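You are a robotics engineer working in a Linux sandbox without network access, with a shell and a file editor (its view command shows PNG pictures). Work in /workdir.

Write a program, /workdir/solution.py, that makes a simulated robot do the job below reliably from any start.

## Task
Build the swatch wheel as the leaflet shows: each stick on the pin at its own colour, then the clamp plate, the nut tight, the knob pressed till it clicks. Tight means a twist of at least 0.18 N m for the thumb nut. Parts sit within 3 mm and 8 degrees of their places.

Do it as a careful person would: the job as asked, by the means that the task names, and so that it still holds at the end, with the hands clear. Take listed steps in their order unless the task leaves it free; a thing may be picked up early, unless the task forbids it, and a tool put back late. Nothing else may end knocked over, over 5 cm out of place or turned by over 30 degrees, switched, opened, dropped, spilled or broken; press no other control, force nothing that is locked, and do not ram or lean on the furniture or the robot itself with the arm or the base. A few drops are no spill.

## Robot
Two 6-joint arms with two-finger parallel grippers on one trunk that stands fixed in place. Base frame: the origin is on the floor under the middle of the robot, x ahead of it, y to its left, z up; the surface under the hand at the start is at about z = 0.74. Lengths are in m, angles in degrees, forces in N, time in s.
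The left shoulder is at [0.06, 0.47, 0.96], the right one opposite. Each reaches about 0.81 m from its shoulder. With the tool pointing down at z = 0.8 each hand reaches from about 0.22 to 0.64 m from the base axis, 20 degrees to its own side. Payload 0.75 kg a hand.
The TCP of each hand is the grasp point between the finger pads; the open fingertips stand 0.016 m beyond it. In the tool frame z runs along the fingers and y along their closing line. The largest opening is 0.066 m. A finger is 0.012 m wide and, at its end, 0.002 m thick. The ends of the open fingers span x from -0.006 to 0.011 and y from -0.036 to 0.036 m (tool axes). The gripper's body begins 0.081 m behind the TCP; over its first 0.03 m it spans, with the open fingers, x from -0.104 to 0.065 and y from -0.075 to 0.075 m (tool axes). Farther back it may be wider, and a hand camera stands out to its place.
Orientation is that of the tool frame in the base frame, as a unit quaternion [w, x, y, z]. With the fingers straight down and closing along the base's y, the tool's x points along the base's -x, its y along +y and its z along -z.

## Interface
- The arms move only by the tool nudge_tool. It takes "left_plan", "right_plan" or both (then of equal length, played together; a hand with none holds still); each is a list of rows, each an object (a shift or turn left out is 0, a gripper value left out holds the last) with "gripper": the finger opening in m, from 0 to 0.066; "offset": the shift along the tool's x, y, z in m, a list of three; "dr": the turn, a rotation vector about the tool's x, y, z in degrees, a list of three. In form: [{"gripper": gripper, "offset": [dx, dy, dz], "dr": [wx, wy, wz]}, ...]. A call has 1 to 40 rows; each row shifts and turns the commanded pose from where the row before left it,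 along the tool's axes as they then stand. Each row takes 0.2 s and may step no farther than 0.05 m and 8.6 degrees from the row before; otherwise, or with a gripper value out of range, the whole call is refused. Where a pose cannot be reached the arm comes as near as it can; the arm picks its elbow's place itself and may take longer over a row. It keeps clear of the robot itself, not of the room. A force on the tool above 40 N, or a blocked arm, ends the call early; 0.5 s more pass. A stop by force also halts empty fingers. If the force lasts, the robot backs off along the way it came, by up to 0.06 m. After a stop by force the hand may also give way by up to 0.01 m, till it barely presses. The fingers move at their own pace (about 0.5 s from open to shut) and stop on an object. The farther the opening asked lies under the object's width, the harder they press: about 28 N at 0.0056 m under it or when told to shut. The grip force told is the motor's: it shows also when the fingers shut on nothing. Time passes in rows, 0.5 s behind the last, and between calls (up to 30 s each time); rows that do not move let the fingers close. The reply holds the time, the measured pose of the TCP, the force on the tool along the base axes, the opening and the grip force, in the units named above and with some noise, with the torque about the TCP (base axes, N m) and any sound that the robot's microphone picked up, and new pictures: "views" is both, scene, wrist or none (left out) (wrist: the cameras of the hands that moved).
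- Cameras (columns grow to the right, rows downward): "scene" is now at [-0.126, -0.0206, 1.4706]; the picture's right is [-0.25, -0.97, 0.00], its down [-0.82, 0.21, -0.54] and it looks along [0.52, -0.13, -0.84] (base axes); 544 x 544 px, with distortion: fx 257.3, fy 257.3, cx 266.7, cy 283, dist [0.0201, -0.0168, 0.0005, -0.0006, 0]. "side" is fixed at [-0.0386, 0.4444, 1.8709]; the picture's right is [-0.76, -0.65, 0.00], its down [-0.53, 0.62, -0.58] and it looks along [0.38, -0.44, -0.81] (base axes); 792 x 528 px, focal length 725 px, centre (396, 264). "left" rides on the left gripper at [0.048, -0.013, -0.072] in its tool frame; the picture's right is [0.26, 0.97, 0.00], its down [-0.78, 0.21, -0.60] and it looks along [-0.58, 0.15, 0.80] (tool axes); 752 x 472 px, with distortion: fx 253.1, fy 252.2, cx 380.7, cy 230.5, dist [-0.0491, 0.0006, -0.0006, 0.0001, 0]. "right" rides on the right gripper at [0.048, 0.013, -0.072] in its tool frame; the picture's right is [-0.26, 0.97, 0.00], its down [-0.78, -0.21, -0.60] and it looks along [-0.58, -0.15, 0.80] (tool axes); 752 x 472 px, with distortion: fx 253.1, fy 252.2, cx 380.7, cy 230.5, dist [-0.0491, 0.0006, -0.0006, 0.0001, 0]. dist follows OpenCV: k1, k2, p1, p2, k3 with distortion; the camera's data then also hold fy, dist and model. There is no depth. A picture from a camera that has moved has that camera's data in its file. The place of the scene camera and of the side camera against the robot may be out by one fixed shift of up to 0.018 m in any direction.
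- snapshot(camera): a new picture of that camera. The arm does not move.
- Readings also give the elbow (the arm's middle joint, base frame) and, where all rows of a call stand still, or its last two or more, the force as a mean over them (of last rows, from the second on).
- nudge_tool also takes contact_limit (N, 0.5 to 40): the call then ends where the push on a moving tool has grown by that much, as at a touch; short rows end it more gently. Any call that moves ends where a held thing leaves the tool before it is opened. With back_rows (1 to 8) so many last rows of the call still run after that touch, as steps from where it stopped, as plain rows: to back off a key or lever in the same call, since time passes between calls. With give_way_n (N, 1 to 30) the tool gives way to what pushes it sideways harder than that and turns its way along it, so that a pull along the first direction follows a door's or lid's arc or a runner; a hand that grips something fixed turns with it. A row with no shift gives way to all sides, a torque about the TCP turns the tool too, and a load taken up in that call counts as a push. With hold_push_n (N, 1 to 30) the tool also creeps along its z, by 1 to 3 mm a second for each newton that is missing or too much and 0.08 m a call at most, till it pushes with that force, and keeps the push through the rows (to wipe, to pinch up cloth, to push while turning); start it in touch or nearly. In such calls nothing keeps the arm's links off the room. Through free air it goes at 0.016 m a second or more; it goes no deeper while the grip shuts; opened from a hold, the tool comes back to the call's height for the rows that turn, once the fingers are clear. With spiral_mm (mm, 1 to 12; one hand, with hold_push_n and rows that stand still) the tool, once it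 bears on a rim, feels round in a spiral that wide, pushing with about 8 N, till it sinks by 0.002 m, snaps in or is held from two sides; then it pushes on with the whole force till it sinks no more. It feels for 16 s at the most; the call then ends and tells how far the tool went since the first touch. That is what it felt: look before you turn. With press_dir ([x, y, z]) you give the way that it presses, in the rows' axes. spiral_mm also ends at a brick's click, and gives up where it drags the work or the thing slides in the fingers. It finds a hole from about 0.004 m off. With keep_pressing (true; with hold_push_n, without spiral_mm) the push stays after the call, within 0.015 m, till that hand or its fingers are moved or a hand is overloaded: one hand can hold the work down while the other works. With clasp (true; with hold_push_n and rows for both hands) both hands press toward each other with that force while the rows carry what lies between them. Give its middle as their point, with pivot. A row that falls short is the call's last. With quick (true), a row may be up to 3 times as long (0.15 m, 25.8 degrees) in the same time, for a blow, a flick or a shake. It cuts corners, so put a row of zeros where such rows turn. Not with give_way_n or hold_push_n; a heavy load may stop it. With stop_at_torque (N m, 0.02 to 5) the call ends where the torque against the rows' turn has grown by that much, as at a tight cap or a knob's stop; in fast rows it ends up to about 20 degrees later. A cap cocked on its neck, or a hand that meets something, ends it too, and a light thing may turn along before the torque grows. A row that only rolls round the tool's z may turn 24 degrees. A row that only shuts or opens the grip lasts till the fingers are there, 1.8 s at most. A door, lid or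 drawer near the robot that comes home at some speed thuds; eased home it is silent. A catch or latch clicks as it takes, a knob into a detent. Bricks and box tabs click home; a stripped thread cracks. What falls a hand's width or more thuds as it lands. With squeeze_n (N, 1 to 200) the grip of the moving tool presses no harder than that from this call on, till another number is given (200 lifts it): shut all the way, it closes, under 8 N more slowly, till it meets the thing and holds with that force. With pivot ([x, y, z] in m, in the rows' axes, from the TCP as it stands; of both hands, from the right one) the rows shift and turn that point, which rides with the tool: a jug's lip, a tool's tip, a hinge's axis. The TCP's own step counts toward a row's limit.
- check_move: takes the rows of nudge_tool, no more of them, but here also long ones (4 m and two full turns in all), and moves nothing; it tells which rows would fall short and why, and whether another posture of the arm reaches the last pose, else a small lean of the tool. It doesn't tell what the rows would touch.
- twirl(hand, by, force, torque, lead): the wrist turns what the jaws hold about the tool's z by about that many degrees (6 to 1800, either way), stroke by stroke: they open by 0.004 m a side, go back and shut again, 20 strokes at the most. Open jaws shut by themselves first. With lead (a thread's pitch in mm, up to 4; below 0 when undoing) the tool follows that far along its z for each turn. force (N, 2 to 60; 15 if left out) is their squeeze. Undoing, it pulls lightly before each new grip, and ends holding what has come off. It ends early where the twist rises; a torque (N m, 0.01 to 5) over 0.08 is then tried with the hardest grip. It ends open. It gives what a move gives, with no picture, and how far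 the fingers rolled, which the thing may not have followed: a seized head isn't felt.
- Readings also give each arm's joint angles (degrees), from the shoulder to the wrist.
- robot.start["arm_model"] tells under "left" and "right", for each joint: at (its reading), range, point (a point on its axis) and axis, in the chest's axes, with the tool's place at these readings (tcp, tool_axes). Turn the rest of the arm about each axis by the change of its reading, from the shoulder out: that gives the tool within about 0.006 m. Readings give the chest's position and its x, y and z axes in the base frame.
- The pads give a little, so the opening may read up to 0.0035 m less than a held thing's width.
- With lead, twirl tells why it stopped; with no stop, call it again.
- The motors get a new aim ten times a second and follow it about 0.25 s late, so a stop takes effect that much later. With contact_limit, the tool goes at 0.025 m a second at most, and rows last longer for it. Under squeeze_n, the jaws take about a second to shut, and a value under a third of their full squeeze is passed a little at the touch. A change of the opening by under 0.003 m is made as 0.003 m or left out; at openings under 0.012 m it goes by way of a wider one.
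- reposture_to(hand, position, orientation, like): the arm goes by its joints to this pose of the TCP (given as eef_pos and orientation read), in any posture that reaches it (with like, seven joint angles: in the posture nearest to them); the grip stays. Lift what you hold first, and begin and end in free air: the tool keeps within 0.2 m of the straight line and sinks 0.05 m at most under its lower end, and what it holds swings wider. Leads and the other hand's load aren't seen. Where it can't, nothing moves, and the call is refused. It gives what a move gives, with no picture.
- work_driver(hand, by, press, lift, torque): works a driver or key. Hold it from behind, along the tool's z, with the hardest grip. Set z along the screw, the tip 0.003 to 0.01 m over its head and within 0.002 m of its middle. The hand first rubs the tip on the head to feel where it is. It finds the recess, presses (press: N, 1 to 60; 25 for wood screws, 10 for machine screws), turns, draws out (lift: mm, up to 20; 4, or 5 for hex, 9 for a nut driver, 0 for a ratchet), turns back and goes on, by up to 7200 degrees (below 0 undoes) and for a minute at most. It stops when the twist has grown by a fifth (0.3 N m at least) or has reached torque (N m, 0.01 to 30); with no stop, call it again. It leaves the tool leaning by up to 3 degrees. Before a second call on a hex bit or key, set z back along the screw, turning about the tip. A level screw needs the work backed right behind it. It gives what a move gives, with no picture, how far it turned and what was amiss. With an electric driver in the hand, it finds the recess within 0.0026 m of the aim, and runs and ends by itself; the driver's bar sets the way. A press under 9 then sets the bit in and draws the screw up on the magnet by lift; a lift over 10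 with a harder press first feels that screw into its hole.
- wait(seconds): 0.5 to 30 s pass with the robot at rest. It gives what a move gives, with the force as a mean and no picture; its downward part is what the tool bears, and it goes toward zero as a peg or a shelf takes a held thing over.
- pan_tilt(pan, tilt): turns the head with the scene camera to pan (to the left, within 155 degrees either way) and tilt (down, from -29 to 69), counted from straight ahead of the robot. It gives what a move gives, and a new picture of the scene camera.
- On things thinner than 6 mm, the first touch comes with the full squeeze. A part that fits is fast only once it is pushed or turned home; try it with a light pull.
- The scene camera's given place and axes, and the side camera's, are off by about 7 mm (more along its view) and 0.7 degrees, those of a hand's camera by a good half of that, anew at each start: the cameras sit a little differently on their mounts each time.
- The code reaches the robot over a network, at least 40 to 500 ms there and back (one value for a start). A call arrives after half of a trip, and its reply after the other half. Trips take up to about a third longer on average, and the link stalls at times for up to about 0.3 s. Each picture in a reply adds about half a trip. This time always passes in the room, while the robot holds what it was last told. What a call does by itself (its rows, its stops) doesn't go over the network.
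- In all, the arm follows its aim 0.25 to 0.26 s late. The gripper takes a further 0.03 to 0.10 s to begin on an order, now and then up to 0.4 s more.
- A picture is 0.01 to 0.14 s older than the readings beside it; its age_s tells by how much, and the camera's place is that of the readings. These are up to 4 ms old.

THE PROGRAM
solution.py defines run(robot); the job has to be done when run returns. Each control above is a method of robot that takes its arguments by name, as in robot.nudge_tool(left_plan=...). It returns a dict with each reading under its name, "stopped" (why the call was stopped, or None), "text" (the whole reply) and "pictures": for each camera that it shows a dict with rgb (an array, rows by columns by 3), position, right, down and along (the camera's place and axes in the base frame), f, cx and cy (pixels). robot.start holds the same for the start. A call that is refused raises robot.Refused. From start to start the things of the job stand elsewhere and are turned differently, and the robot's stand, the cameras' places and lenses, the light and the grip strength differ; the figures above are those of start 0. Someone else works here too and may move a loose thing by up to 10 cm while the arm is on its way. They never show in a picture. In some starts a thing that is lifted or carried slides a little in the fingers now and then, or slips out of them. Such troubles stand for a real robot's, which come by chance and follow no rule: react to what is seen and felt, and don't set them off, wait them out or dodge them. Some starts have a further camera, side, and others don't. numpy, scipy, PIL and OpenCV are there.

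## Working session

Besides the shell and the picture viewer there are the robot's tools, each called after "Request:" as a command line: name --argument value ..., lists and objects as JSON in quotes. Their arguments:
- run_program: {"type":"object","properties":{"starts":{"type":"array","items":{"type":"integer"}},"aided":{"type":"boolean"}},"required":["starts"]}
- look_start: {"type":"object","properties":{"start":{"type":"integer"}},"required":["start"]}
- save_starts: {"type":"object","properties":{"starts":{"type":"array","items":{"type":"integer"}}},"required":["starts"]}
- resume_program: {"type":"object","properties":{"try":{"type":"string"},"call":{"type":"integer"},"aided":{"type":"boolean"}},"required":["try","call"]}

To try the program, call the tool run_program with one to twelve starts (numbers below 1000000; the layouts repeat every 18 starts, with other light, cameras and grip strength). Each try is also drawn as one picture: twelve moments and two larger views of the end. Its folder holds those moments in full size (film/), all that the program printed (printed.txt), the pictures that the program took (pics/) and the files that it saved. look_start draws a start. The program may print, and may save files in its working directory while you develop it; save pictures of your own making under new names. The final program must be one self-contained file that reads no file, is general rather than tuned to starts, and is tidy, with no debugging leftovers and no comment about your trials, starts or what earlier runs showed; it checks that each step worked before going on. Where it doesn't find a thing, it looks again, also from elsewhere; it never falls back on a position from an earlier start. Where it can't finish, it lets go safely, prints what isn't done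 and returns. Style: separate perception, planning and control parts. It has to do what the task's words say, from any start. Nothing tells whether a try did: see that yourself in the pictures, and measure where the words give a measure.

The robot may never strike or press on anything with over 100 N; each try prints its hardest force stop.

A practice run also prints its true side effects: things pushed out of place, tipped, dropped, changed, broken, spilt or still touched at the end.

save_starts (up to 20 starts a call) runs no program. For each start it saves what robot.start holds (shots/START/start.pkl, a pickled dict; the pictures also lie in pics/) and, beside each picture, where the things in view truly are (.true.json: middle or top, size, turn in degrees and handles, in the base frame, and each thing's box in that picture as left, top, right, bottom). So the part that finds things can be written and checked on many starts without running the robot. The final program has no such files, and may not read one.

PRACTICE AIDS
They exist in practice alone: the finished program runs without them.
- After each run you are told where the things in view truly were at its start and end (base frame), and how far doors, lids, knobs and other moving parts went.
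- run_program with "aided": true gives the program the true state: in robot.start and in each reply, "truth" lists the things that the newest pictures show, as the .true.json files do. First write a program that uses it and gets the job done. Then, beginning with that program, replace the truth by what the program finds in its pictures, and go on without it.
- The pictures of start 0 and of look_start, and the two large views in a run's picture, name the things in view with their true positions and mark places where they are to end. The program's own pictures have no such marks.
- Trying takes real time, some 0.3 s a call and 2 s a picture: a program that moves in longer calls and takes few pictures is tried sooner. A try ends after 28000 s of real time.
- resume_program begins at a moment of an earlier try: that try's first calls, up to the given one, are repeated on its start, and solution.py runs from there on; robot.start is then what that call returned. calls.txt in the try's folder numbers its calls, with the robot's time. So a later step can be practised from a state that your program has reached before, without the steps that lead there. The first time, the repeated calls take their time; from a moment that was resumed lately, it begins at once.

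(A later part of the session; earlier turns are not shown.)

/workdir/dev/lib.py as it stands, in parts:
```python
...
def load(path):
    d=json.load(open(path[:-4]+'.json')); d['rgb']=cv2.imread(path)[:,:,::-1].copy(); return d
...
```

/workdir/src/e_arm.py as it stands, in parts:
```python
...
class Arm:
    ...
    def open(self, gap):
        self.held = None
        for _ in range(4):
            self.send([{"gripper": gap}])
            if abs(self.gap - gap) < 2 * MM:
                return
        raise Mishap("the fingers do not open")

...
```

View /workdir/runs/012_start4/film.png

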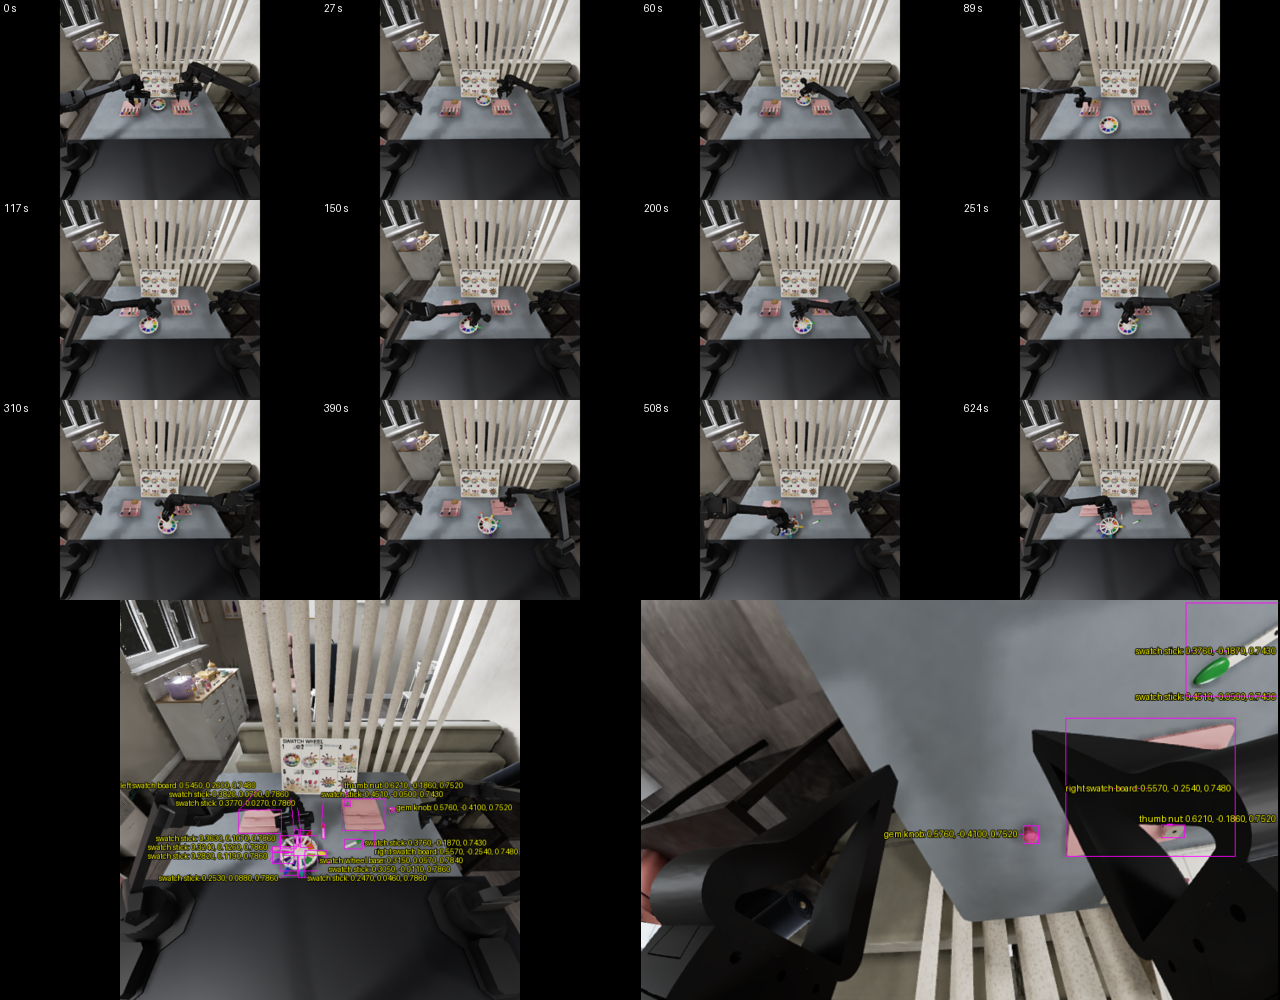

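```bash
cd /workdir && grep -v '^  \[' runs/012_start4/printed.txt | cut -c1-150 | head -230
```

```text
# locate_wheel
    find_wheel -> [609.5 -61.8 787.1] tilt(-0.9 1.4) yaw 4.4 s0.92 n263
    find red [ 540. -250.  750.] -> [ 544.4 -255.4  755.9] tilt(0.2 0.0) yaw -179.4 s0.90 n63
    find yellow [ 540. -250.  750.] -> [ 543.8 -184.8  755.4] tilt(0.0 0.3) yaw -179.3 s0.90 n63
    find teal [ 540. -250.  750.] -> [ 545.  -325.7  755.6] tilt(0.0 -0.1) yaw -179.8 s0.93 n65
    find purple [ 540. -250.  750.] -> [ 544.  -220.2  756. ] tilt(0.1 0.1) yaw -179.2 s0.89 n62
    find brown [ 540. -250.  750.] -> [ 544.7 -290.4  756.1] tilt(-0.1 -0.1) yaw -179.3 s0.90 n63
    find thumb nut [ 540. -250.  750.] -> [ 617.5 -189.1  750.5] tilt(0.0 -0.4) yaw 5.4 s1.00 n54
    find gem knob [ 540. -250.  750.] -> [ 570.3 -401.9  749. ] tilt(-0.4 -0.0) yaw 27.5 s0.82 n27
    find green [540. 250. 750.] -> [533.2 222.5 755.2] tilt(0.0 -0.2) yaw -179.7 s0.93 n65
    find pink [540. 250. 750.] -> [533.5 187.5 755.5] tilt(0.2 0.2) yaw -179.9 s0.91 n64
    find black [540. 250. 750.] -> [544.5 257.7 752.4] tilt(0.1 -0.0) yaw -179.3 s0.66 n46
    find clamp plate [540. 250. 750.] -> [624.2 231.  750.4] tilt(-1.1 0.1) yaw 6.2 s0.93 n100
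    find blue [540. 380. 750.] -> [534.  328.6 755.4] tilt(0.2 -0.1) yaw -179.8 s0.90 n63
    find orange [500. 300. 746.] -> [533.2 293.4 756.2] tilt(-0.2 0.0) yaw -179.4 s0.86 n60
# fit_stick orange
# move_wheel left [315.   55.  783.7]
    find_wheel -> [629.5 -77.8 783.2] tilt(0.1 -0.0) yaw 4.8 s0.94 n225
    find_wheel -> [629.2 -77.4 783.3] tilt(-0.0 0.0) yaw 4.7 s0.90 n185
    find_wheel -> [326.1  63.6 782.7] tilt(0.6 0.0) yaw -2.1 s0.93 n253
# locate_wheel left
    find_wheel -> [324.5  58.7 779.9] tilt(0.1 -0.2) yaw -1.3 s0.98 n314
# take left orange
    find orange [533.2 293.4 756.2] -> [533.9 293.3 755.9] tilt(0.2 -0.1) yaw -179.4 s1.00 n70
    held_pose orange -> [23.9  1.6 12.9] tilt(0.0 0.0) yaw -179.7
    held_pose orange -> [24.9  0.4  8.7] tilt(-7.8 -0.1) yaw -179.8
    find_wheel -> [324.   58.7 780.4] tilt(-0.2 0.2) yaw -1.2 s0.98 n166
# thread_stick left orange
    held_pose orange -> [25.7  0.2  7.9] tilt(-7.6 -0.1) yaw -179.8
    find_wheel -> [323.7  59.2 781.6] tilt(-0.2 -0.1) yaw -1.2 s1.00 n152
    stick_offset left -> [-0.9 -0.1 11.5]
    held_pose orange -> [26.3  0.5  9. ] tilt(-15.8 -0.1) yaw -179.7
    find_wheel -> [323.7  59.2 781.9] tilt(0.0 -0.1) yaw -1.2 s0.99 n140
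    stick_offset left -> [-0.  -0.1  0.2]
    find_wheel -> [323.6  58.6 781.6] tilt(0.1 0.2) yaw -1.2 s1.00 n159
    stick_is_seated orange -> True
# fit_stick green
# take left green
    find green [533.2 222.5 755.2] -> [532.9 222.6 755.3] tilt(0.7 -0.1) yaw -179.5 s0.97 n68
    held_pose green -> [28.   0.4  8.2] tilt(0.3 0.1) yaw -179.2
    held_pose green -> [28.5 -0.2  5. ] tilt(-7.7 0.2) yaw -179.5
    find_wheel -> [323.6  59.7 780.5] tilt(-0.5 -0.0) yaw -1.1 s0.98 n133
# thread_stick left green
    held_pose green -> [28.1  0.1  7.4] tilt(0.6 0.2) yaw -179.4
    find_wheel -> [324.2  60.3 781.5] tilt(-0.2 -0.1) yaw -0.8 s0.97 n135
    stick_offset left -> [1.8 0.5 8.5]
    held_pose green -> [28.   0.2  7.9] tilt(0.9 0.3) yaw -179.6
    find_wheel -> [323.6  59.9 781.3] tilt(2.2 0.3) yaw -1.0 s0.81 n104
    stick_offset left -> [0.6 0.1 0.4]
    find_wheel -> [324.6  59.5 781.3] tilt(-2.0 -0.1) yaw -1.3 s0.99 n164
    stick_is_seated green -> True
# fit_stick red
# move_wheel right [315.  -55.  780.4]
    find_wheel -> [327.5  64.4 783.2] tilt(-0.3 -0.1) yaw -2.0 s0.99 n274
    find_wheel -> [323.3 -51.8 783.1] tilt(-0.1 0.1) yaw 25.2 s0.97 n277
# take right red
    find red [ 544.4 -255.4  755.9] -> [ 545.5 -255.3  756.1] tilt(0.9 0.0) yaw -179.4 s0.99 n69
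    held_pose red -> [27.9 -0.2  8. ] tilt(0.1 -0.1) yaw 179.3
    held_pose red -> [27.7 -0.2  9.5] tilt(0.5 -0.1) yaw 179.0
    find_wheel -> [322.4 -52.  783.2] tilt(0.3 -0.6) yaw 25.4 s0.94 n130
# thread_stick right red
    held_pose red -> [27.8 -0.1  8.4] tilt(0.6 -0.2) yaw 179.0
    find_wheel -> [322.6 -51.9 783.5] tilt(-0.3 0.3) yaw 25.2 s0.95 n117
    stick_offset right -> [-0.8 -0.3 11.6]
    held_pose red -> [27.7 -0.1  8.3] tilt(1.2 -0.4) yaw 179.3
    find_wheel -> [322.6 -52.1 783.8] tilt(0.2 -0.0) yaw 25.3 s0.92 n108
    stick_offset right -> [-0.1  0.7  1.5]
    find_wheel -> [322.6 -52.3 783.6] tilt(0.3 -0.3) yaw 25.4 s0.99 n149
    stick_is_seated red -> True
# fit_stick yellow
# take right yellow
    find yellow [ 543.8 -184.8  755.4] -> [ 544.7 -186.   755.5] tilt(1.0 0.0) yaw -179.3 s0.93 n65
    held_pose yellow -> [29.   0.1  5.1] tilt(0.2 -0.1) yaw 179.9
    held_pose yellow -> [29.1  0.1  4.5] tilt(-0.1 -0.1) yaw 179.5
    find_wheel -> [323.1 -51.5 782.9] tilt(-0.4 0.3) yaw 25.2 s0.96 n122
# thread_stick right yellow
    held_pose yellow -> [29.1  0.2  4.3] tilt(0.2 -0.2) yaw 179.6
    find_wheel -> [322.6 -51.2 783.2] tilt(-0.1 0.3) yaw 25.2 s0.98 n119
    stick_offset right -> [-0.1 -0.2 11.3]
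    held_pose yellow -> [29.   0.1  4.4] tilt(0.9 -0.3) yaw 179.8
    find_wheel -> [322.8 -51.1 783.5] tilt(-0.0 0.1) yaw 25.2 s0.95 n112
    stick_offset right -> [-0.1  0.1  3.7]
    find_wheel -> [322.6 -50.6 783.7] tilt(0.2 -0.5) yaw 25.2 s0.96 n131
    stick_is_seated yellow -> True
# fit_stick teal
# move_wheel right [315.  -95.  783.1]
    find_wheel -> [322.9 -52.4 782.8] tilt(-0.0 0.5) yaw 25.2 s0.97 n247
    find_wheel -> [315.  -91.8 783. ] tilt(0.1 0.0) yaw 14.2 s0.98 n269
# move_wheel right [315.  -55.  782.9]
    find_wheel -> [314.9 -91.3 783.1] tilt(0.0 -0.0) yaw 14.2 s0.96 n245
Trying again: stopped in row 1 (right hand): the held thing left the tool; the commanded pose is now the measured one
# recover
# fit_stick teal
# move_wheel right [315.  -55.  783.1]
    find_wheel -> [316.5 -69.6 783.1] tilt(-0.0 0.2) yaw 18.2 s0.97 n249
# move_wheel right [315.   25.  783.2]
    find_wheel -> [316.3 -69.5 783.1] tilt(0.1 -0.1) yaw 18.2 s0.97 n242
Trying again: stopped in row 7 (right hand): the held thing left the tool; the commanded pose is now the measured one
# recover
# fit_stick teal
# move_wheel right [315.   25.  783.1]
    find_wheel -> [321.1 -55.6 783. ] tilt(-0.1 -0.0) yaw 22.9 s0.98 n258
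    find_wheel -> [320.6 -55.8 783. ] tilt(0.1 -0.0) yaw 22.9 s0.96 n247
Trying again: stopped in row 7 (right hand): the held thing left the tool; the commanded pose is now the measured one
# recover
# fit_stick teal
# move_wheel right [315. -95. 783.]
    find_wheel -> [326.2 -36.5 783.2] tilt(-0.0 0.1) yaw 31.6 s0.97 n242
    find_wheel -> [325.4 -36.9 783. ] tilt(-0.0 -0.0) yaw 31.6 s0.97 n254
    find_wheel -> [321.9 -93.6 782.8] tilt(-0.3 0.0) yaw 43.9 s0.97 n274
# take right teal
    find teal [ 545.  -325.7  755.6] -> [ 546.  -323.5  756. ] tilt(0.7 0.1) yaw -179.3 s0.97 n68
    held_pose teal -> [26.2 -0.1  9.4] tilt(0.5 -0.2) yaw -179.8
    held_pose teal -> [26.3  0.1  8.6] tilt(0.4 -0.3) yaw 179.8
    find_wheel -> [321.7 -92.7 783.8] tilt(0.0 -0.1) yaw 43.9 s0.96 n123
# thread_stick right teal
    held_pose teal -> [26.2  0.1  8.7] tilt(0.4 -0.5) yaw 179.7
    find_wheel -> [321.8 -92.9 783.5] tilt(0.1 0.0) yaw 43.9 s0.94 n115
    stick_offset right -> [-0.6 -0.7 12.5]
    held_pose teal -> [26.2  0.1  8.4] tilt(0.7 -0.6) yaw 179.7
    find_wheel -> [322.1 -93.2 783.7] tilt(0.0 -0.0) yaw 43.8 s0.94 n112
    stick_offset right -> [-0.1 -0.   1.3]
    find_wheel -> [322.  -92.7 783.7] tilt(0.0 -0.6) yaw 43.9 s0.94 n133
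    stick_is_seated teal -> True
# fit_stick purple
# take right purple
    find purple [ 544.  -220.2  756. ] -> [ 545.5 -218.9  755.9] tilt(0.9 0.1) yaw -179.5 s0.97 n68
    held_pose purple -> [28.   0.   8.7] tilt(0.2 -0.1) yaw 179.8
    held_pose purple -> [27.2 -0.3 10.9] tilt(0.7 -0.0) yaw 179.9
    find_wheel -> [322.4 -94.2 783.7] tilt(-0.1 -0.2) yaw 43.8 s0.88 n113
# thread_stick right purple
    held_pose purple -> [27.9 -0.1  9.6] tilt(0.9 -0.1) yaw -179.9
    find_wheel -> [322.1 -94.1 783.7] tilt(-0.0 0.0) yaw 43.9 s0.93 n121
    stick_offset right -> [-0.9 -0.1 13. ]
    held_pose purple -> [27.9 -0.1  8.9] tilt(0.3 -0.2) yaw 179.6
    find_wheel -> [322.2 -94.  783.5] tilt(0.2 -0.1) yaw 43.8 s0.90 n115
    stick_offset right -> [ 0.6 -0.8  2.7]
    find_wheel -> [322.5 -94.  783.6] tilt(-0.1 0.2) yaw 44.0 s0.93 n140
    stick_is_seated purple -> True
# fit_stick brown
# take right brown
    find brown [ 544.7 -290.4  756.1] -> [ 545.6 -288.8  755.9] tilt(1.1 0.1) yaw -179.3 s1.00 n70
    held_pose brown -> [27.2  0.   8.2] tilt(-0.1 -0.2) yaw 179.3
    held_pose brown -> [27.2 -0.   8.3] tilt(-0.1 -0.2) yaw 179.3
    find_wheel -> [321.9 -94.5 783.9] tilt(-0.1 0.5) yaw 44.1 s0.88 n102
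# thread_stick right brown
    held_pose brown -> [27.3  0.1  7.7] tilt(0.4 -0.3) yaw 179.8
    find_wheel -> [322.  -94.4 783.5] tilt(-0.1 -0.1) yaw 44.0 s0.84 n98
    stick_offset right -> [-0.3  0.6 11.4]
    held_pose brown -> [27.2  0.1  7.6] tilt(0.7 -0.5) yaw 179.8
    find_wheel -> [322.  -94.3 783.3] tilt(-0.4 -0.4) yaw 44.1 s0.84 n93
    stick_offset right -> [-0.2  0.8  2.3]
    find_wheel -> [321.5 -94.6 783. ] tilt(0.2 0.0) yaw 44.0 s0.88 n123
    stick_is_seated brown -> True
# fit_stick blue
# move_wheel left [315.  55. 783.]
    find_wheel -> [318.1 -99.  781.3] tilt(0.8 -0.3) yaw 44.7 s0.99 n232
Trying again: stopped in row 15 (left hand): the held thing left the tool; the commanded pose is now the measured one
# recover
# fit_stick blue
# move_wheel left [315.   55.  781.3]
    find_wheel -> None
    find_wheel -> [303.7  18.6 781.5] tilt(0.1 0.5) yaw -15.2 s1.00 n44
    find_wheel -> [304.9  19.8 780.1] tilt(-0.3 -0.5) yaw -14.8 s0.93 n225
    find_wheel -> [311.7  52.4 780.6] tilt(-0.0 0.0) yaw -25.0 s0.94 n230
# take left blue
    find blue [534.  328.6 755.4] -> [533.4 328.7 755.4] tilt(0.6 -0.1) yaw -179.5 s0.99 n69
    held_pose blue -> [23.8  0.9 12.8] tilt(0.9 0.0) yaw 179.8
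    held_pose blue -> [25.   1.2 12.5] tilt(0.8 -0.0) yaw 179.9
    find_wheel -> [311.9  52.9 781. ] tilt(-0.3 0.9) yaw -24.8 s0.88 n116
# thread_stick left blue
    held_pose blue -> [26.5 -0.   7.6] tilt(-6.7 0.0) yaw 179.7
    find_wheel -> [312.   53.8 780.5] tilt(0.0 0.1) yaw -24.7 s0.87 n109
    stick_offset left -> [-1.2 -1.  17. ]
    held_pose blue -> [26.4 -0.1  7.4] tilt(-6.6 0.1) yaw 179.9
    find_wheel -> [312.5  53.9 779.9] tilt(-0.5 -0.0) yaw -24.5 s0.86 n95
    stick_offset left -> [0.  0.5 2.1]
    find_wheel -> [312.1  54.  780.2] tilt(-0.1 -0.3) yaw -24.5 s0.84 n109
    stick_is_seated blue -> False
Trying again: the blue stick is not on its pin
# recover
# fit_stick blue
    find blue [260. 100. 786.] -> [278.8  68.1 788.7] tilt(-0.3 0.1) yaw 153.4 s0.87 n61
# take left blue
    find blue [278.8  68.1 788.7] -> [279.7  67.4 785.1] tilt(-0.4 0.1) yaw 154.3 s0.84 n59
    held_pose blue -> [27.6  0.9 10.2] tilt(-8.0 -0.1) yaw 179.4
    held_pose blue -> [28.1  1.1 11.2] tilt(-8.1 -0.1) yaw 179.5
    find_wheel -> [312.2  53.7 779.4] tilt(0.3 -0.0) yaw -24.5 s0.85 n99
# thread_stick left blue
    held_pose blue -> [28.   1.2 11. ] tilt(-8.1 -0.0) yaw 179.6
    find_wheel -> [312.2  53.7 779.7] tilt(-0.1 0.2) yaw -24.5 s0.88 n105
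    stick_offset left -> [-0.3  0.7 11.5]
    held_pose blue -> [27.   1.5 13.8] tilt(0.0 -0.1) yaw 179.6
    find_wheel -> [312.6  54.1 779.7] tilt(-0.0 0.0) yaw -24.4 s0.88 n105
    stick_offset left -> [ 2.   0.5 -0.4]
    held_pose blue -> [27.2  1.6 12.9] tilt(-0.6 -0.0) yaw -179.7
    find_wheel -> [312.   53.8 780.4] tilt(0.2 0.0) yaw -24.6 s0.86 n99
    stick_offset left -> [0.3 0.9 1.8]
    find_wheel -> [311.9  53.5 780.4] tilt(-0.1 0.2) yaw -24.7 s0.86 n134
    stick_is_seated blue -> True
# fit_stick pink
# take left pink
    find pink [533.5 187.5 755.5] -> [532.7 188.  755.4] tilt(0.7 -0.0) yaw -179.5 s1.00 n70
    held_pose pink -> [27.7 -0.3  9.5] tilt(0.5 0.1) yaw 179.8
    held_pose pink -> [25.1  1.1 15.7] tilt(17.9 0.0) yaw -179.8
    find_wheel -> [312.6  53.  781.2] tilt(0.3 -0.5) yaw -24.5 s0.82 n100
# thread_stick left pink
    held_pose pink -> [25.4  0.7 15.7] tilt(17.6 0.2) yaw -179.1
    find_wheel -> [315.9  55.2 778.7] tilt(0.6 0.5) yaw -24.1 s0.81 n120
    stick_offset left -> [-4.4 -2.6 20. ]
    held_pose pink -> [25.9  0.1 14.3] tilt(17.4 0.1) yaw -179.0
    find_wheel -> [316.7  55.3 777.8] tilt(0.1 -0.5) yaw -24.6 s0.70 n104
    find_wheel -> None
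    stick_offset left -> [ 0.8 -0.9  8.7]
    held_pose pink -> [25.9  0.  13.8] tilt(17.5 0.1) yaw -179.2
    find_wheel -> [317.2  55.9 781.2] tilt(-1.6 -1.1) yaw -24.2 s0.81 n113
    stick_offset left -> [ 0.3 -0.5  3.4]
    find_wheel -> [316.1  54.5 783.3] tilt(0.2 0.5) yaw -24.3 s0.87 n171
    stick_is_seated pink -> True
# fit_stick black
# take left black
    find black [544.5 257.7 752.4] -> [532.7 257.3 755. ] tilt(1.1 -0.1) yaw -179.5 s0.96 n67
    held_pose black -> [29.   0.2  8.6] tilt(0.5 0.1) yaw -179.9
    held_pose black -> [29.2 -0.1  7. ] tilt(-0.1 0.1) yaw -179.6
    find_wheel -> [311.4  51.8 781.9] tilt(0.5 0.7) yaw -25.1 s0.88 n99
# thread_stick left black
    held_pose black -> [29.3  0.   7. ] tilt(0.2 0.2) yaw -179.7
    find_wheel -> [312.   52.5 781.3] tilt(-0.1 -0.2) yaw -25.1 s0.90 n99
    stick_offset left -> [-1.   0.1 10.7]
    held_pose black -> [28.   0.7 11.3] tilt(0.2 0.2) yaw -179.0
```

```bash
cd /workdir && cat > dev/v1.py <<'E'
import pickle,sys,numpy as np
L=pickle.load(open(sys.argv[1]+'/log.pkl','rb'))
lo,hi=int(sys.argv[2]),int(sys.argv[3])
e=[e for e in L if e['r'].get('truth')][0]
if len(sys.argv)==4: print(e['r']['truth'][1])
last={}
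for e in L:
    for t in e['r'].get('truth',[]):
        nm=t.get('id',t['name'])
        k=(t['centre'],t['yaw'],t['tilt'])
        if lo<=e['n']<=hi and any(a in str(nm)+str(t.get('colour','')) for a in sys.argv[4:]) and last.get(nm)!=k: print(e['n'],nm,k)
        last[nm]=k
E
python3 dev/v1.py runs/012_start4 0 1; grep -n -E '^#|Trying' runs/012_start4/printed.txt | head -40; ls runs/012_start4/pics | head -5
```

```text
{'name': 'swatch stick', 'centre': [0.508, -0.256, 0.759], 'size': [0.091, 0.018, 0.006], 'yaw': -179.0, 'tilt': 0, 'foot_top_z': [0.756, 0.762]}
10:# locate_wheel
42:# fit_stick orange
43:# move_wheel left [315.   55.  783.7]
64:# locate_wheel left
70:# take left orange
88:# thread_stick left orange
107:# fit_stick green
108:# take left green
127:# thread_stick left green
146:# fit_stick red
147:# move_wheel right [315.  -55.  780.4]
164:# take right red
183:# thread_stick right red
202:# fit_stick yellow
203:# take right yellow
222:# thread_stick right yellow
241:# fit_stick teal
242:# move_wheel right [315.  -95.  783.1]
258:# move_wheel right [315.  -55.  782.9]
267:Trying again: stopped in row 1 (right hand): the held thing left the tool; the commanded pose is now the measured one
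268:# recover
271:# fit_stick teal
272:# move_wheel right [315.  -55.  783.1]
278:# move_wheel right [315.   25.  783.2]
286:Trying again: stopped in row 7 (right hand): the held thing left the tool; the commanded pose is now the measured one
287:# recover
290:# fit_stick teal
291:# move_wheel right [315.   25.  783.1]
304:Trying again: stopped in row 7 (right hand): the held thing left the tool; the commanded pose is now the measured one
305:# recover
308:# fit_stick teal
309:# move_wheel right [315. -95. 783.]
328:# take right teal
347:# thread_stick right teal
366:# fit_stick purple
367:# take right purple
386:# thread_stick right purple
405:# fit_stick brown
406:# take right brown
425:# thread_stick right brown
000_left.json
000_left.png
000_right.json
000_right.png
000_scene.json
```

```bash
cd /workdir && sed -n '88,106p;127,163p;241,327p' runs/012_start4/printed.txt | cut -c1-165 | sed 's/ e \[[^]]*\]//; s/  */ /g'
```

```text
# thread_stick left orange
 [61 107] l 8 [367.9 25.6 804.4] q [56 42 76 -3 53 21] F [-1.1, 0.5, 2.8] g 9.8 33
 [62] picture
 held_pose orange -> [25.7 0.2 7.9] tilt(-7.6 -0.1) yaw -179.8
 find_wheel -> [323.7 59.2 781.6] tilt(-0.2 -0.1) yaw -1.2 s1.00 n152
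 stick_offset left -> [-0.9 -0.1 11.5]
 [63 110] l 7 [368. 24.7 804.4] q [56 42 76 -3 53 20] F [1.9, -1.7, 3.7] g 9.8 33
 [64 111] l 3 [368. 24.8 798.8] q [56 43 76 -2 52 20] F [1.8, -0.5, 5.2] g 9.8 33
 [65 112] l 3 [368.5 24.3 794.5] q [56 43 76 -3 52 20] F [3.0, -2.1, 6.4] g 9.8 32
 [66] picture
 held_pose orange -> [26.3 0.5 9. ] tilt(-15.8 -0.1) yaw -179.7
 find_wheel -> [323.7 59.2 781.9] tilt(0.0 -0.1) yaw -1.2 s0.99 n140
 stick_offset left -> [-0. -0.1 0.2]
 [67 115] l 1 [367.9 25. 792.6] q [56 43 76 -2 52 21] F [0.9, -0.5, 3.3] g 19.8 0
 [68 116] l 5 [366.7 24.8 825.3] q [56 40 75 -2 56 20] F [0.4, 0.0, -5.1] g 19.8 0
 [69 118] l 1 [367.3 23.5 828. ] q [56 40 75 -2 56 21] F [4.9, -6.2, -4.0] g 65.9 0
 [70] picture
 find_wheel -> [323.6 58.6 781.6] tilt(0.1 0.2) yaw -1.2 s1.00 n159
 stick_is_seated orange -> True
# thread_stick left green
 [85 142] l 9 [305. 2.7 800.9] q [ 60 41 78 7 54 -52] F [1.9, -0.8, 5.9] g 9.8 33
 [86] picture
 held_pose green -> [28.1 0.1 7.4] tilt(0.6 0.2) yaw -179.4
 find_wheel -> [324.2 60.3 781.5] tilt(-0.2 -0.1) yaw -0.8 s0.97 n135
 stick_offset left -> [1.8 0.5 8.5]
 [87 145] l 9 [305.5 3.5 798.1] q [ 63 45 72 -1 62 -45] F [1.3, -2.4, 3.4] g 9.8 32
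 [88 146] l 3 [304.3 2.8 793.7] q [ 63 45 72 -1 61 -45] F [0.6, -1.8, 4.5] g 9.8 33
 [89 147] l 2 [304. 2.5 790. ] q [ 63 45 72 -1 61 -45] F [-0.1, -1.0, 3.7] g 9.8 33
 [90] picture
 held_pose green -> [28. 0.2 7.9] tilt(0.9 0.3) yaw -179.6
 find_wheel -> [323.6 59.9 781.3] tilt(2.2 0.3) yaw -1.0 s0.81 n104
 stick_offset left -> [0.6 0.1 0.4]
 [91 148] l 1 [303.7 2.8 788.6] q [ 63 46 72 -1 61 -45] F [-1.1, 1.3, 4.3] g 19.8 0
 [92 150] l 5 [303.3 2.4 821.5] q [ 63 43 71 -1 65 -45] F [0.2, 0.2, -6.1] g 19.8 0
 [93 151] l 1 [303.2 2. 822.7] q [ 63 42 71 -1 65 -45] F [1.0, -3.4, -4.8] g 65.8 0
 [94] picture
 find_wheel -> [324.6 59.5 781.3] tilt(-2.0 -0.1) yaw -1.3 s0.99 n164
 stick_is_seated green -> True
# fit_stick red
# move_wheel right [315. -55. 780.4]
 [95 152] l 3 [303. 2.1 872.8] q [ 63 39 68 -1 72 -45] F [0.3, -0.6, -4.8] g 65.8 0
 [96 155] l repost [352.3 458.6 900.4] e None q [ 2 -5 129 0 54 2] F [8.9, -1.1, -0.7] g 65.8 0
 [97 157] r repost [324. 63.1 874.8] e None q [63 56 34 1 86 -1] F [-8.7, -18.5, -1.6] g 65.9 0
 [98 158] r 2 [324.3 63. 852.3] q [63 57 38 1 82 0] F [2.2, 4.5, 3.6] g 49.9 0
 [99] picture
 find_wheel -> [327.5 64.4 783.2] tilt(-0.3 -0.1) yaw -2.0 s0.99 n274
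 [100 160] r 3 [329.7 67.7 850.1] q [63 60 32 0 84 0] F [-9.2, -19.0, -0.2] g 29.9 0
 [101 161] r 4 [330.2 67.5 809. ] q [63 62 36 0 79 0] F [-1.2, -3.4, 2.7] g 29.9 0
 [102 162] r 1 [329.3 68.3 808.5] q [63 62 36 0 78 0] F [7.2, 13.1, 10.6] g 5.1 33
 [103 165] r 12 [309.8 -47.4 804.8] q [59 37 86 1 54 -6] F [4.3, 15.3, -3.2] g 5.1 33
 [104 167] r 4 [321.4 -55. 805. ] q [57 36 86 1 54 -7] F [0.6, 2.4, -3.5] g 5.1 33
 [105 168] r 1 [323.7 -55.9 806.8] q [57 36 86 1 54 -7] F [2.6, 4.4, -5.6] g 30.1 0
 [106 169] r 4 [323.5 -55.9 852.4] q [57 32 84 1 61 -7] F [-0.4, -0.8, -5.8] g 30.1 0
 [107 170] r 1 [324.5 -54.5 855.5] q [57 32 84 1 60 -7] F [2.4, 3.3, -3.9] g 65.9 0
 [108] picture
 find_wheel -> [323.3 -51.8 783.1] tilt(-0.1 0.1) yaw 25.2 s0.97 n277
# fit_stick teal
# move_wheel right [315. -95. 783.1]
 [157 237] r 3 [362.9 -95.6 876.4] q [51 30 82 1 68 98] F [-0.8, -0.1, -5.8] g 65.9 0
 [158 240] r repost [325. -47.7 875.3] e None q [58 34 76 0 70 0] F [-5.7, -9.9, -0.4] g 65.9 0
 [159 241] r 3 [324.2 -47.6 856.3] q [58 35 78 0 67 -1] F [2.2, 1.5, 3.1] g 49.9 0
 [160] picture
 find_wheel -> [322.9 -52.4 782.8] tilt(-0.0 0.5) yaw 25.2 s0.97 n247
 [161 242] r 2 [324.9 -48.9 849.8] q [58 36 78 0 67 0] F [0.3, 0.3, 3.8] g 29.9 0
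 [162 243] r 4 [325.3 -48.5 810.1] q [58 39 80 0 61 0] F [0.6, 2.6, 3.4] g 29.9 0
 [163 244] r 1 [325.3 -48.3 810. ] q [58 39 80 0 61 0] F [0.6, 2.3, 6.1] g 5.1 33
 [164 246] r 6 [315.6 -88.6 808.7] q [56 33 92 0 55 -2] F [6.6, 14.2, -2.9] g 5.1 33
 [165 247] r 2 [315.5 -90.7 808.7] q [56 33 92 0 55 -3] F [4.1, 14.8, -2.7] g 5.1 34
 [166 248] r 1 [320.5 -93.6 812.1] q [55 32 92 0 55 -3] F [5.3, 8.6, -4.6] g 30.2 0
 [167 250] r 5 [320.9 -93.4 858.5] q [55 27 90 0 62 -3] F [0.7, -0.8, -4.6] g 30.2 0
 [168 251] r 1 [320.8 -93.4 858.7] q [55 28 90 0 62 -3] F [-1.3, 0.3, -5.8] g 65.9 0
 [169] picture
 find_wheel -> [315. -91.8 783. ] tilt(0.1 0.0) yaw 14.2 s0.98 n269
# move_wheel right [315. -55. 782.9]
 [170 253] r 3 [316.1 -88.9 856.3] q [56 28 90 0 62 0] F [-4.3, -8.3, 0.9] g 49.9 0
 [171] picture
 find_wheel -> [314.9 -91.3 783.1] tilt(0.0 -0.0) yaw 14.2 s0.96 n245
 [172 254] r 3 [317. -87.7 851.3] q [56 29 90 0 62 0] F [-4.9, -6.5, 2.2] g 30.1 0
 [173 256] r 5 [318.3 -88.2 812. ] q [56 33 91 0 56 -1] F [0.1, 1.1, 4.0] g 30.1 0
 [174 257] r 1 [317.6 -87.8 811.7] q [56 33 91 1 56 -1] F [0.3, 1.6, 7.1] g 5.1 33
 [175 259] r 6 [323.8 -59.1 808.4] q [57 38 82 0 61 1] F [-1.6, -14.9, 1.7] g 5.0 32
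 [176 260] r 4 [319. -50.2 811.1] q [58 38 81 0 61 1] F [-3.5, -5.1, -1.3] g 0.0 26 stopped in row 1 (right hand): the held thing left the 
Trying again: stopped in row 1 (right hand): the held thing left the tool; the commanded pose is now the measured one
# recover
 [177 262] r 1 [319. -50.1 811.1] q [58 38 81 0 61 1] F [2.2, 3.9, 0.1] g 20.0 0
 [178 263] r 4 [320. -48.6 851. ] q [58 34 80 0 64 1] F [0.2, -0.6, -5.7] g 20.0 0
# fit_stick teal
# move_wheel right [315. -55. 783.1]
 [179 264] r 4 [320.7 -47.1 884.7] q [58 31 79 0 67 1] F [-0.1, 0.3, -5.1] g 20.0 0
 [180 265] r repost [317.7 -86.6 877.4] e None q [56 27 88 0 66 0] F [6.7, 11.0, -0.7] g 20.0 0
 [181 266] r 3 [318.4 -88.5 855. ] q [56 29 89 0 62 0] F [0.9, 0.9, 3.4] g 49.9 0
 [182] picture
 find_wheel -> [316.5 -69.6 783.1] tilt(-0.0 0.2) yaw 18.2 s0.97 n249
# move_wheel right [315. 25. 783.2]
 [183 268] r 3 [317.6 -64.9 855.4] q [57 32 83 0 66 0] F [-3.1, -4.7, 2.6] g 49.9 0
 [184] picture
 find_wheel -> [316.3 -69.5 783.1] tilt(0.1 -0.1) yaw 18.2 s0.97 n242
 [185 269] r 2 [317.8 -64.8 851.1] q [57 32 83 0 65 -1] F [0.2, 1.6, 2.3] g 30.1 0
 [186 271] r 4 [318.7 -65.2 810.8] q [57 36 85 0 59 0] F [1.1, 1.6, 3.3] g 30.1 0
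 [187 272] r 1 [318.9 -65.4 810.4] q [57 36 85 0 59 0] F [0.5, -0.4, 3.6] g 5.1 33
 [188 274] r 10 [318.1 -6.4 810.7] q [61 46 67 0 67 3] F [2.9, 6.7, 0.3] g 0.0 26 stopped in row 7 (right hand): the held thing left the to
Trying again: stopped in row 7 (right hand): the held thing left the tool; the commanded pose is now the measured one
# recover
 [189 276] r 1 [317.9 -6.3 810.7] q [61 46 67 0 67 3] F [0.5, 2.6, -0.7] g 20.0 0
 [190 277] r 4 [320.1 -3.9 851.6] q [61 42 66 0 71 3] F [-0.3, -1.4, -5.8] g 20.0 0
# fit_stick teal
# move_wheel right [315. 25. 783.1]
 [191 278] r 4 [321.5 -1.8 887.4] q [61 39 64 0 75 3] F [-0.8, -0.5, -5.1] g 20.0 0
 [192 280] r repost [318.7 -65.6 876.2] e None q [57 30 82 0 68 0] F [7.0, 10.9, -1.8] g 20.0 0
 [193 281] r 3 [319.1 -66.9 856.6] q [57 32 83 0 65 0] F [1.6, 1.9, 3.7] g 49.9 0
 [194] picture
 find_wheel -> [321.1 -55.6 783. ] tilt(-0.1 -0.0) yaw 22.9 s0.98 n258
 [195 282] r 3 [323. -52.4 855.3] q [58 35 79 0 67 0] F [-1.6, -3.4, 1.1] g 49.9 0
 [196] picture
 find_wheel -> [320.6 -55.8 783. ] tilt(0.1 -0.0) yaw 22.9 s0.96 n247
 [197 284] r 3 [323.5 -52.9 850.3] q [58 35 79 0 66 0] F [1.1, 2.4, 3.6] g 30.1 0
 [198 285] r 4 [323. -52.9 809.8] q [58 39 81 0 61 0] F [0.9, 1.1, 2.8] g 30.1 0
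 [199 286] r 1 [322.6 -52.5 809.4] q [58 39 81 0 61 0] F [3.1, 4.6, 8.0] g 5.1 32
 [200 289] r 9 [317.2 13.8 810.2] q [62 49 60 0 71 4] F [2.6, 7.1, 0.3] g 0.0 26 stopped in row 7 (right hand): the held thing left the too
Trying again: stopped in row 7 (right hand): the held thing left the tool; the commanded pose is now the measured one
# recover
 [201 291] r 1 [317. 14. 810.2] q [62 49 60 0 71 4] F [-2.9, -3.3, -0.9] g 20.0 0
 [202 292] r 4 [319. 16.8 850.6] q [62 46 58 0 75 4] F [0.1, -1.1, -5.7] g 20.0 0
# fit_stick teal
# move_wheel right [315. -95. 783.]
 [203 293] r 4 [320.2 18.9 886.8] q [62 44 55 0 79 4] F [0.6, 2.0, -5.3] g 20.0 0
 [204 295] r repost [322.7 -51.6 876.3] e None q [58 33 77 0 70 -1] F [7.5, 11.1, -0.7] g 20.0 0
 [205 296] r 3 [322.5 -52.7 856. ] q [58 34 79 0 67 0] F [1.4, 2.1, 3.4] g 49.9 0
 [206] picture
 find_wheel -> [326.2 -36.5 783.2] tilt(-0.0 0.1) yaw 31.6 s0.97 n242
 [207 297] r 3 [329. -33.7 855.2] q [58 38 72 0 70 0] F [-2.6, -4.4, 1.9] g 49.9 0
 [208] picture
 find_wheel -> [325.4 -36.9 783. ] tilt(-0.0 -0.0) yaw 31.6 s0.97 n254
 [209 299] r 2 [328.3 -33. 850. ] q [58 39 73 0 69 0] F [1.5, 2.1, 3.5] g 30.1 0
 [210 300] r 4 [328. -33.1 810.5] q [58 42 74 0 64 0] F [2.1, 2.1, 3.7] g 30.1 0
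 [211 301] r 1 [328. -33.1 810.3] q [58 42 74 0 64 0] F [2.3, 1.7, 5.3] g 5.1 32
 [212 303] r 7 [310.7 -87. 807.8] q [56 33 92 1 56 -3] F [4.4, 14.1, -9.1] g 5.1 33
 [213 305] r 4 [320.9 -94.9 807.9] q [55 33 92 1 56 -4] F [3.4, 7.7, -8.7] g 5.1 33
 [214 306] r 1 [323.1 -95.5 810.5] q [55 33 92 0 56 -4] F [4.7, 6.4, -3.7] g 30.2 0
 [215 307] r 4 [325.1 -95.2 856.8] q [55 28 89 1 63 -4] F [-1.0, -0.4, -5.1] g 30.2 0
 [216 308] r 1 [325.9 -94.8 858.8] q [55 28 89 0 63 -4] F [4.0, 4.9, -3.9] g 65.9 0
 [217] picture
 find_wheel -> [321.9 -93.6 782.8] tilt(-0.3 0.0) yaw 43.9 s0.97 n274
```

```bash
cd /workdir && cat > dev/v1.py <<'E'
import pickle,sys,numpy as np
# v1.py RUN lo hi : true poses of sticks/parts near the wheel in each picture, in the wheel frame
L=pickle.load(open(sys.argv[1]+'/log.pkl','rb'))
lo,hi=int(sys.argv[2]),int(sys.argv[3])
last=None
for e in L:
    T=e['r'].get('truth',[])
    if not T or not lo<=e['n']<=hi: continue
    w=[t for t in T if 'wheel' in t['name']]
    if not w: continue
    w=w[0]; out=[]
    for t in T:
        d=np.array(t['centre'])-w['centre']
        if t is not w and np.hypot(*d[:2])<0.2 and 'board' not in t['name']:
            out.append('%s(r%.0f a%.0f z%.0f y%.0f t%.0f)'%(t['name'].split()[-1],np.hypot(*d[:2])*1e3,np.degrees(np.arctan2(d[1],d[0])),t['centre'][2]*1e3,t['yaw'],t['tilt']))
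    s='%s y%.0f t%.0f '%(w['centre'],w['yaw'],w['tilt'])+' '.join(out)
    if s!=last: print(e['n'],s)
    last=s
E
python3 dev/v1.py runs/012_start4 40 250
```

```text
40 [0.327, 0.064, 0.784] y-92 t0 
58 [0.327, 0.064, 0.784] y-92 t0 stick(r69 a-39 z871 y-38 t1)
59 [0.327, 0.064, 0.784] y-92 t0 stick(r68 a-39 z814 y-38 t1)
61 [0.327, 0.064, 0.784] y-92 t0 stick(r68 a-38 z801 y-38 t7)
63 [0.327, 0.064, 0.784] y-92 t0 stick(r68 a-39 z802 y-38 t7)
64 [0.327, 0.064, 0.784] y-92 t0 stick(r68 a-39 z796 y-38 t7)
65 [0.327, 0.064, 0.784] y-92 t0 stick(r69 a-39 z791 y-38 t7)
67 [0.327, 0.064, 0.784] y-92 t0 stick(r70 a-38 z786 y-38 t0)
82 [0.327, 0.064, 0.784] y-92 t0 stick(r70 a-38 z786 y-38 t0) stick(r69 a-109 z870 y-110 t1)
83 [0.327, 0.064, 0.784] y-92 t0 stick(r70 a-38 z786 y-38 t0) stick(r70 a-109 z811 y-109 t1)
85 [0.327, 0.064, 0.784] y-92 t0 stick(r70 a-38 z786 y-38 t0) stick(r71 a-110 z798 y-110 t7)
87 [0.327, 0.064, 0.784] y-92 t0 stick(r70 a-38 z786 y-38 t0) stick(r69 a-109 z795 y-109 t2)
88 [0.327, 0.064, 0.784] y-92 t0 stick(r70 a-38 z786 y-38 t0) stick(r70 a-109 z790 y-109 t2)
89 [0.327, 0.064, 0.784] y-92 t0 stick(r70 a-38 z786 y-38 t0) stick(r70 a-109 z786 y-109 t2)
91 [0.327, 0.064, 0.784] y-92 t0 stick(r70 a-38 z786 y-38 t0) stick(r70 a-109 z786 y-109 t0)
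103 [0.312, -0.044, 0.785] y-64 t0 stick(r69 a-11 z786 y-9 t0) stick(r69 a-83 z786 y-83 t0)
104 [0.323, -0.052, 0.785] y-65 t0 stick(r70 a-11 z786 y-10 t0) stick(r70 a-83 z786 y-83 t0)
105 [0.323, -0.052, 0.784] y-65 t0 stick(r70 a-11 z786 y-10 t0) stick(r70 a-83 z786 y-83 t0)
120 [0.323, -0.052, 0.784] y-65 t0 stick(r71 a23 z868 y25 t1) stick(r70 a-11 z786 y-10 t0) stick(r70 a-83 z786 y-83 t0)
121 [0.323, -0.052, 0.784] y-65 t0 stick(r70 a25 z809 y25 t1) stick(r70 a-11 z786 y-10 t0) stick(r70 a-83 z786 y-83 t0)
123 [0.323, -0.052, 0.784] y-65 t0 stick(r68 a25 z797 y25 t1) stick(r70 a-11 z786 y-10 t0) stick(r70 a-83 z786 y-83 t0)
125 [0.323, -0.052, 0.784] y-65 t0 stick(r69 a25 z796 y25 t1) stick(r70 a-11 z786 y-10 t0) stick(r70 a-83 z786 y-83 t0)
126 [0.323, -0.052, 0.784] y-65 t0 stick(r70 a25 z790 y25 t1) stick(r70 a-11 z786 y-10 t0) stick(r70 a-83 z786 y-83 t0)
127 [0.323, -0.052, 0.784] y-65 t0 stick(r70 a25 z787 y25 t1) stick(r70 a-11 z786 y-10 t0) stick(r70 a-83 z786 y-83 t0)
129 [0.323, -0.052, 0.784] y-65 t0 stick(r70 a25 z786 y25 t0) stick(r70 a-11 z786 y-10 t0) stick(r70 a-83 z786 y-83 t0)
144 [0.323, -0.052, 0.784] y-65 t0 stick(r70 a25 z786 y25 t0) stick(r70 a-11 z786 y-10 t0) stick(r70 a-47 z873 y-47 t2) stick(r70 a-83 z786 y-83 t0)
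145 [0.323, -0.052, 0.784] y-65 t0 stick(r70 a25 z786 y25 t0) stick(r70 a-11 z786 y-10 t0) stick(r70 a-46 z812 y-46 t2) stick(r70 a-83 z786 y-83 t0)
147 [0.323, -0.052, 0.784] y-65 t0 stick(r70 a25 z786 y25 t0) stick(r70 a-11 z786 y-10 t0) stick(r69 a-47 z796 y-47 t1) stick(r70 a-83 z786 y-83 t0)
149 [0.323, -0.052, 0.784] y-65 t0 stick(r70 a25 z786 y25 t0) stick(r70 a-11 z786 y-10 t0) stick(r69 a-47 z789 y-47 t1) stick(r70 a-83 z786 y-83 t0)
150 [0.323, -0.052, 0.784] y-65 t0 stick(r70 a25 z786 y25 t0) stick(r70 a-11 z786 y-10 t0) stick(r69 a-46 z789 y-47 t1) stick(r70 a-83 z786 y-83 t0)
153 [0.323, -0.052, 0.784] y-65 t0 stick(r70 a25 z786 y25 t0) stick(r70 a-11 z786 y-10 t0) stick(r69 a-47 z786 y-47 t0) stick(r70 a-83 z786 y-83 t0)
164 [0.315, -0.09, 0.784] y-76 t0 stick(r69 a13 z786 y14 t0) stick(r69 a-22 z786 y-22 t0) stick(r70 a-58 z786 y-57 t0) stick(r70 a-93 z786 y-94 t0)
165 [0.315, -0.092, 0.784] y-76 t0 stick(r69 a14 z786 y14 t0) stick(r69 a-22 z786 y-22 t0) stick(r70 a-58 z786 y-57 t0) stick(r69 a-93 z786 y-94 t0)
174 [0.315, -0.092, 0.784] y-76 t0 stick(r69 a14 z786 y14 t0) stick(r69 a-22 z786 y-22 t0) stick(r70 a-58 z786 y-57 t0) stick(r70 a-93 z786 y-94 t0)
175 [0.319, -0.069, 0.785] y-72 t0 stick(r69 a19 z786 y18 t0) stick(r68 a-17 z787 y-18 t0) stick(r69 a-53 z787 y-54 t0) stick(r68 a-89 z787 y-89 t0)
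176 [0.317, -0.07, 0.784] y-72 t0 stick(r69 a19 z786 y18 t0) stick(r68 a-18 z786 y-18 t0) stick(r69 a-54 z786 y-53 t0) stick(r69 a-90 z786 y-89 t0)
187 [0.317, -0.07, 0.784] y-72 t0 stick(r69 a19 z786 y18 t0) stick(r68 a-18 z786 y-18 t0) stick(r68 a-54 z786 y-53 t0) stick(r69 a-90 z786 y-89 t0)
188 [0.321, -0.056, 0.784] y-67 t0 stick(r69 a23 z786 y23 t0) stick(r70 a-13 z786 y-13 t0) stick(r69 a-49 z786 y-48 t0) stick(r69 a-85 z786 y-85 t0)
200 [0.326, -0.037, 0.784] y-58 t0 stick(r70 a32 z786 y33 t0) stick(r126 a-6 z743 y1 t0) stick(r69 a-40 z786 y-41 t0) stick(r125 a-75 z743 y-67 t0)
212 [0.312, -0.086, 0.785] y-46 t0 stick(r69 a44 z786 y45 t0) stick(r144 a15 z743 y1 t0) stick(r69 a-28 z786 y-28 t0) stick(r107 a-58 z743 y-62 t0)
213 [0.322, -0.094, 0.785] y-46 t0 stick(r69 a44 z786 y44 t0) stick(r136 a19 z743 y1 t0) stick(r70 a-28 z786 y-28 t0) stick(r108 a-60 z743 y-64 t0)
214 [0.322, -0.094, 0.784] y-46 t0 stick(r69 a44 z786 y44 t0) stick(r136 a19 z743 y1 t0) stick(r70 a-28 z786 y-28 t0) stick(r108 a-60 z743 y-64 t0)
229 [0.322, -0.094, 0.784] y-46 t0 stick(r69 a44 z786 y44 t0) stick(r136 a19 z743 y1 t0) stick(r70 a-28 z786 y-28 t0) stick(r108 a-60 z743 y-64 t0) stick(r68 a-100 z871 y-100 t1)
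230 [0.322, -0.094, 0.784] y-46 t0 stick(r69 a44 z786 y44 t0) stick(r136 a19 z743 y1 t0) stick(r70 a-28 z786 y-28 t0) stick(r108 a-60 z743 y-64 t0) stick(r69 a-99 z810 y-100 t1)
231 [0.322, -0.094, 0.784] y-46 t0 stick(r69 a44 z786 y44 t0) stick(r136 a19 z743 y1 t0) stick(r70 a-28 z786 y-28 t0) stick(r108 a-60 z743 y-64 t0) stick(r69 a-100 z810 y-100 t1)
232 [0.322, -0.094, 0.784] y-46 t0 stick(r69 a44 z786 y44 t0) stick(r136 a19 z743 y1 t0) stick(r70 a-28 z786 y-28 t0) stick(r108 a-60 z743 y-64 t0) stick(r68 a-101 z798 y-100 t1)
234 [0.322, -0.094, 0.784] y-46 t0 stick(r69 a44 z786 y44 t0) stick(r136 a19 z743 y1 t0) stick(r70 a-28 z786 y-28 t0) stick(r108 a-60 z743 y-64 t0) stick(r68 a-100 z796 y-100 t1)
235 [0.322, -0.094, 0.784] y-46 t0 stick(r69 a44 z786 y44 t0) stick(r136 a19 z743 y1 t0) stick(r70 a-28 z786 y-28 t0) stick(r108 a-60 z743 y-64 t0) stick(r69 a-101 z791 y-100 t1)
236 [0.322, -0.094, 0.784] y-46 t0 stick(r69 a44 z786 y44 t0) stick(r136 a19 z743 y1 t0) stick(r70 a-28 z786 y-28 t0) stick(r108 a-60 z743 y-64 t0) stick(r69 a-100 z787 y-101 t1)
238 [0.322, -0.094, 0.784] y-46 t0 stick(r69 a44 z786 y44 t0) stick(r136 a19 z743 y1 t0) stick(r70 a-28 z786 y-28 t0) stick(r108 a-60 z743 y-64 t0) stick(r69 a-100 z786 y-100 t0)
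```

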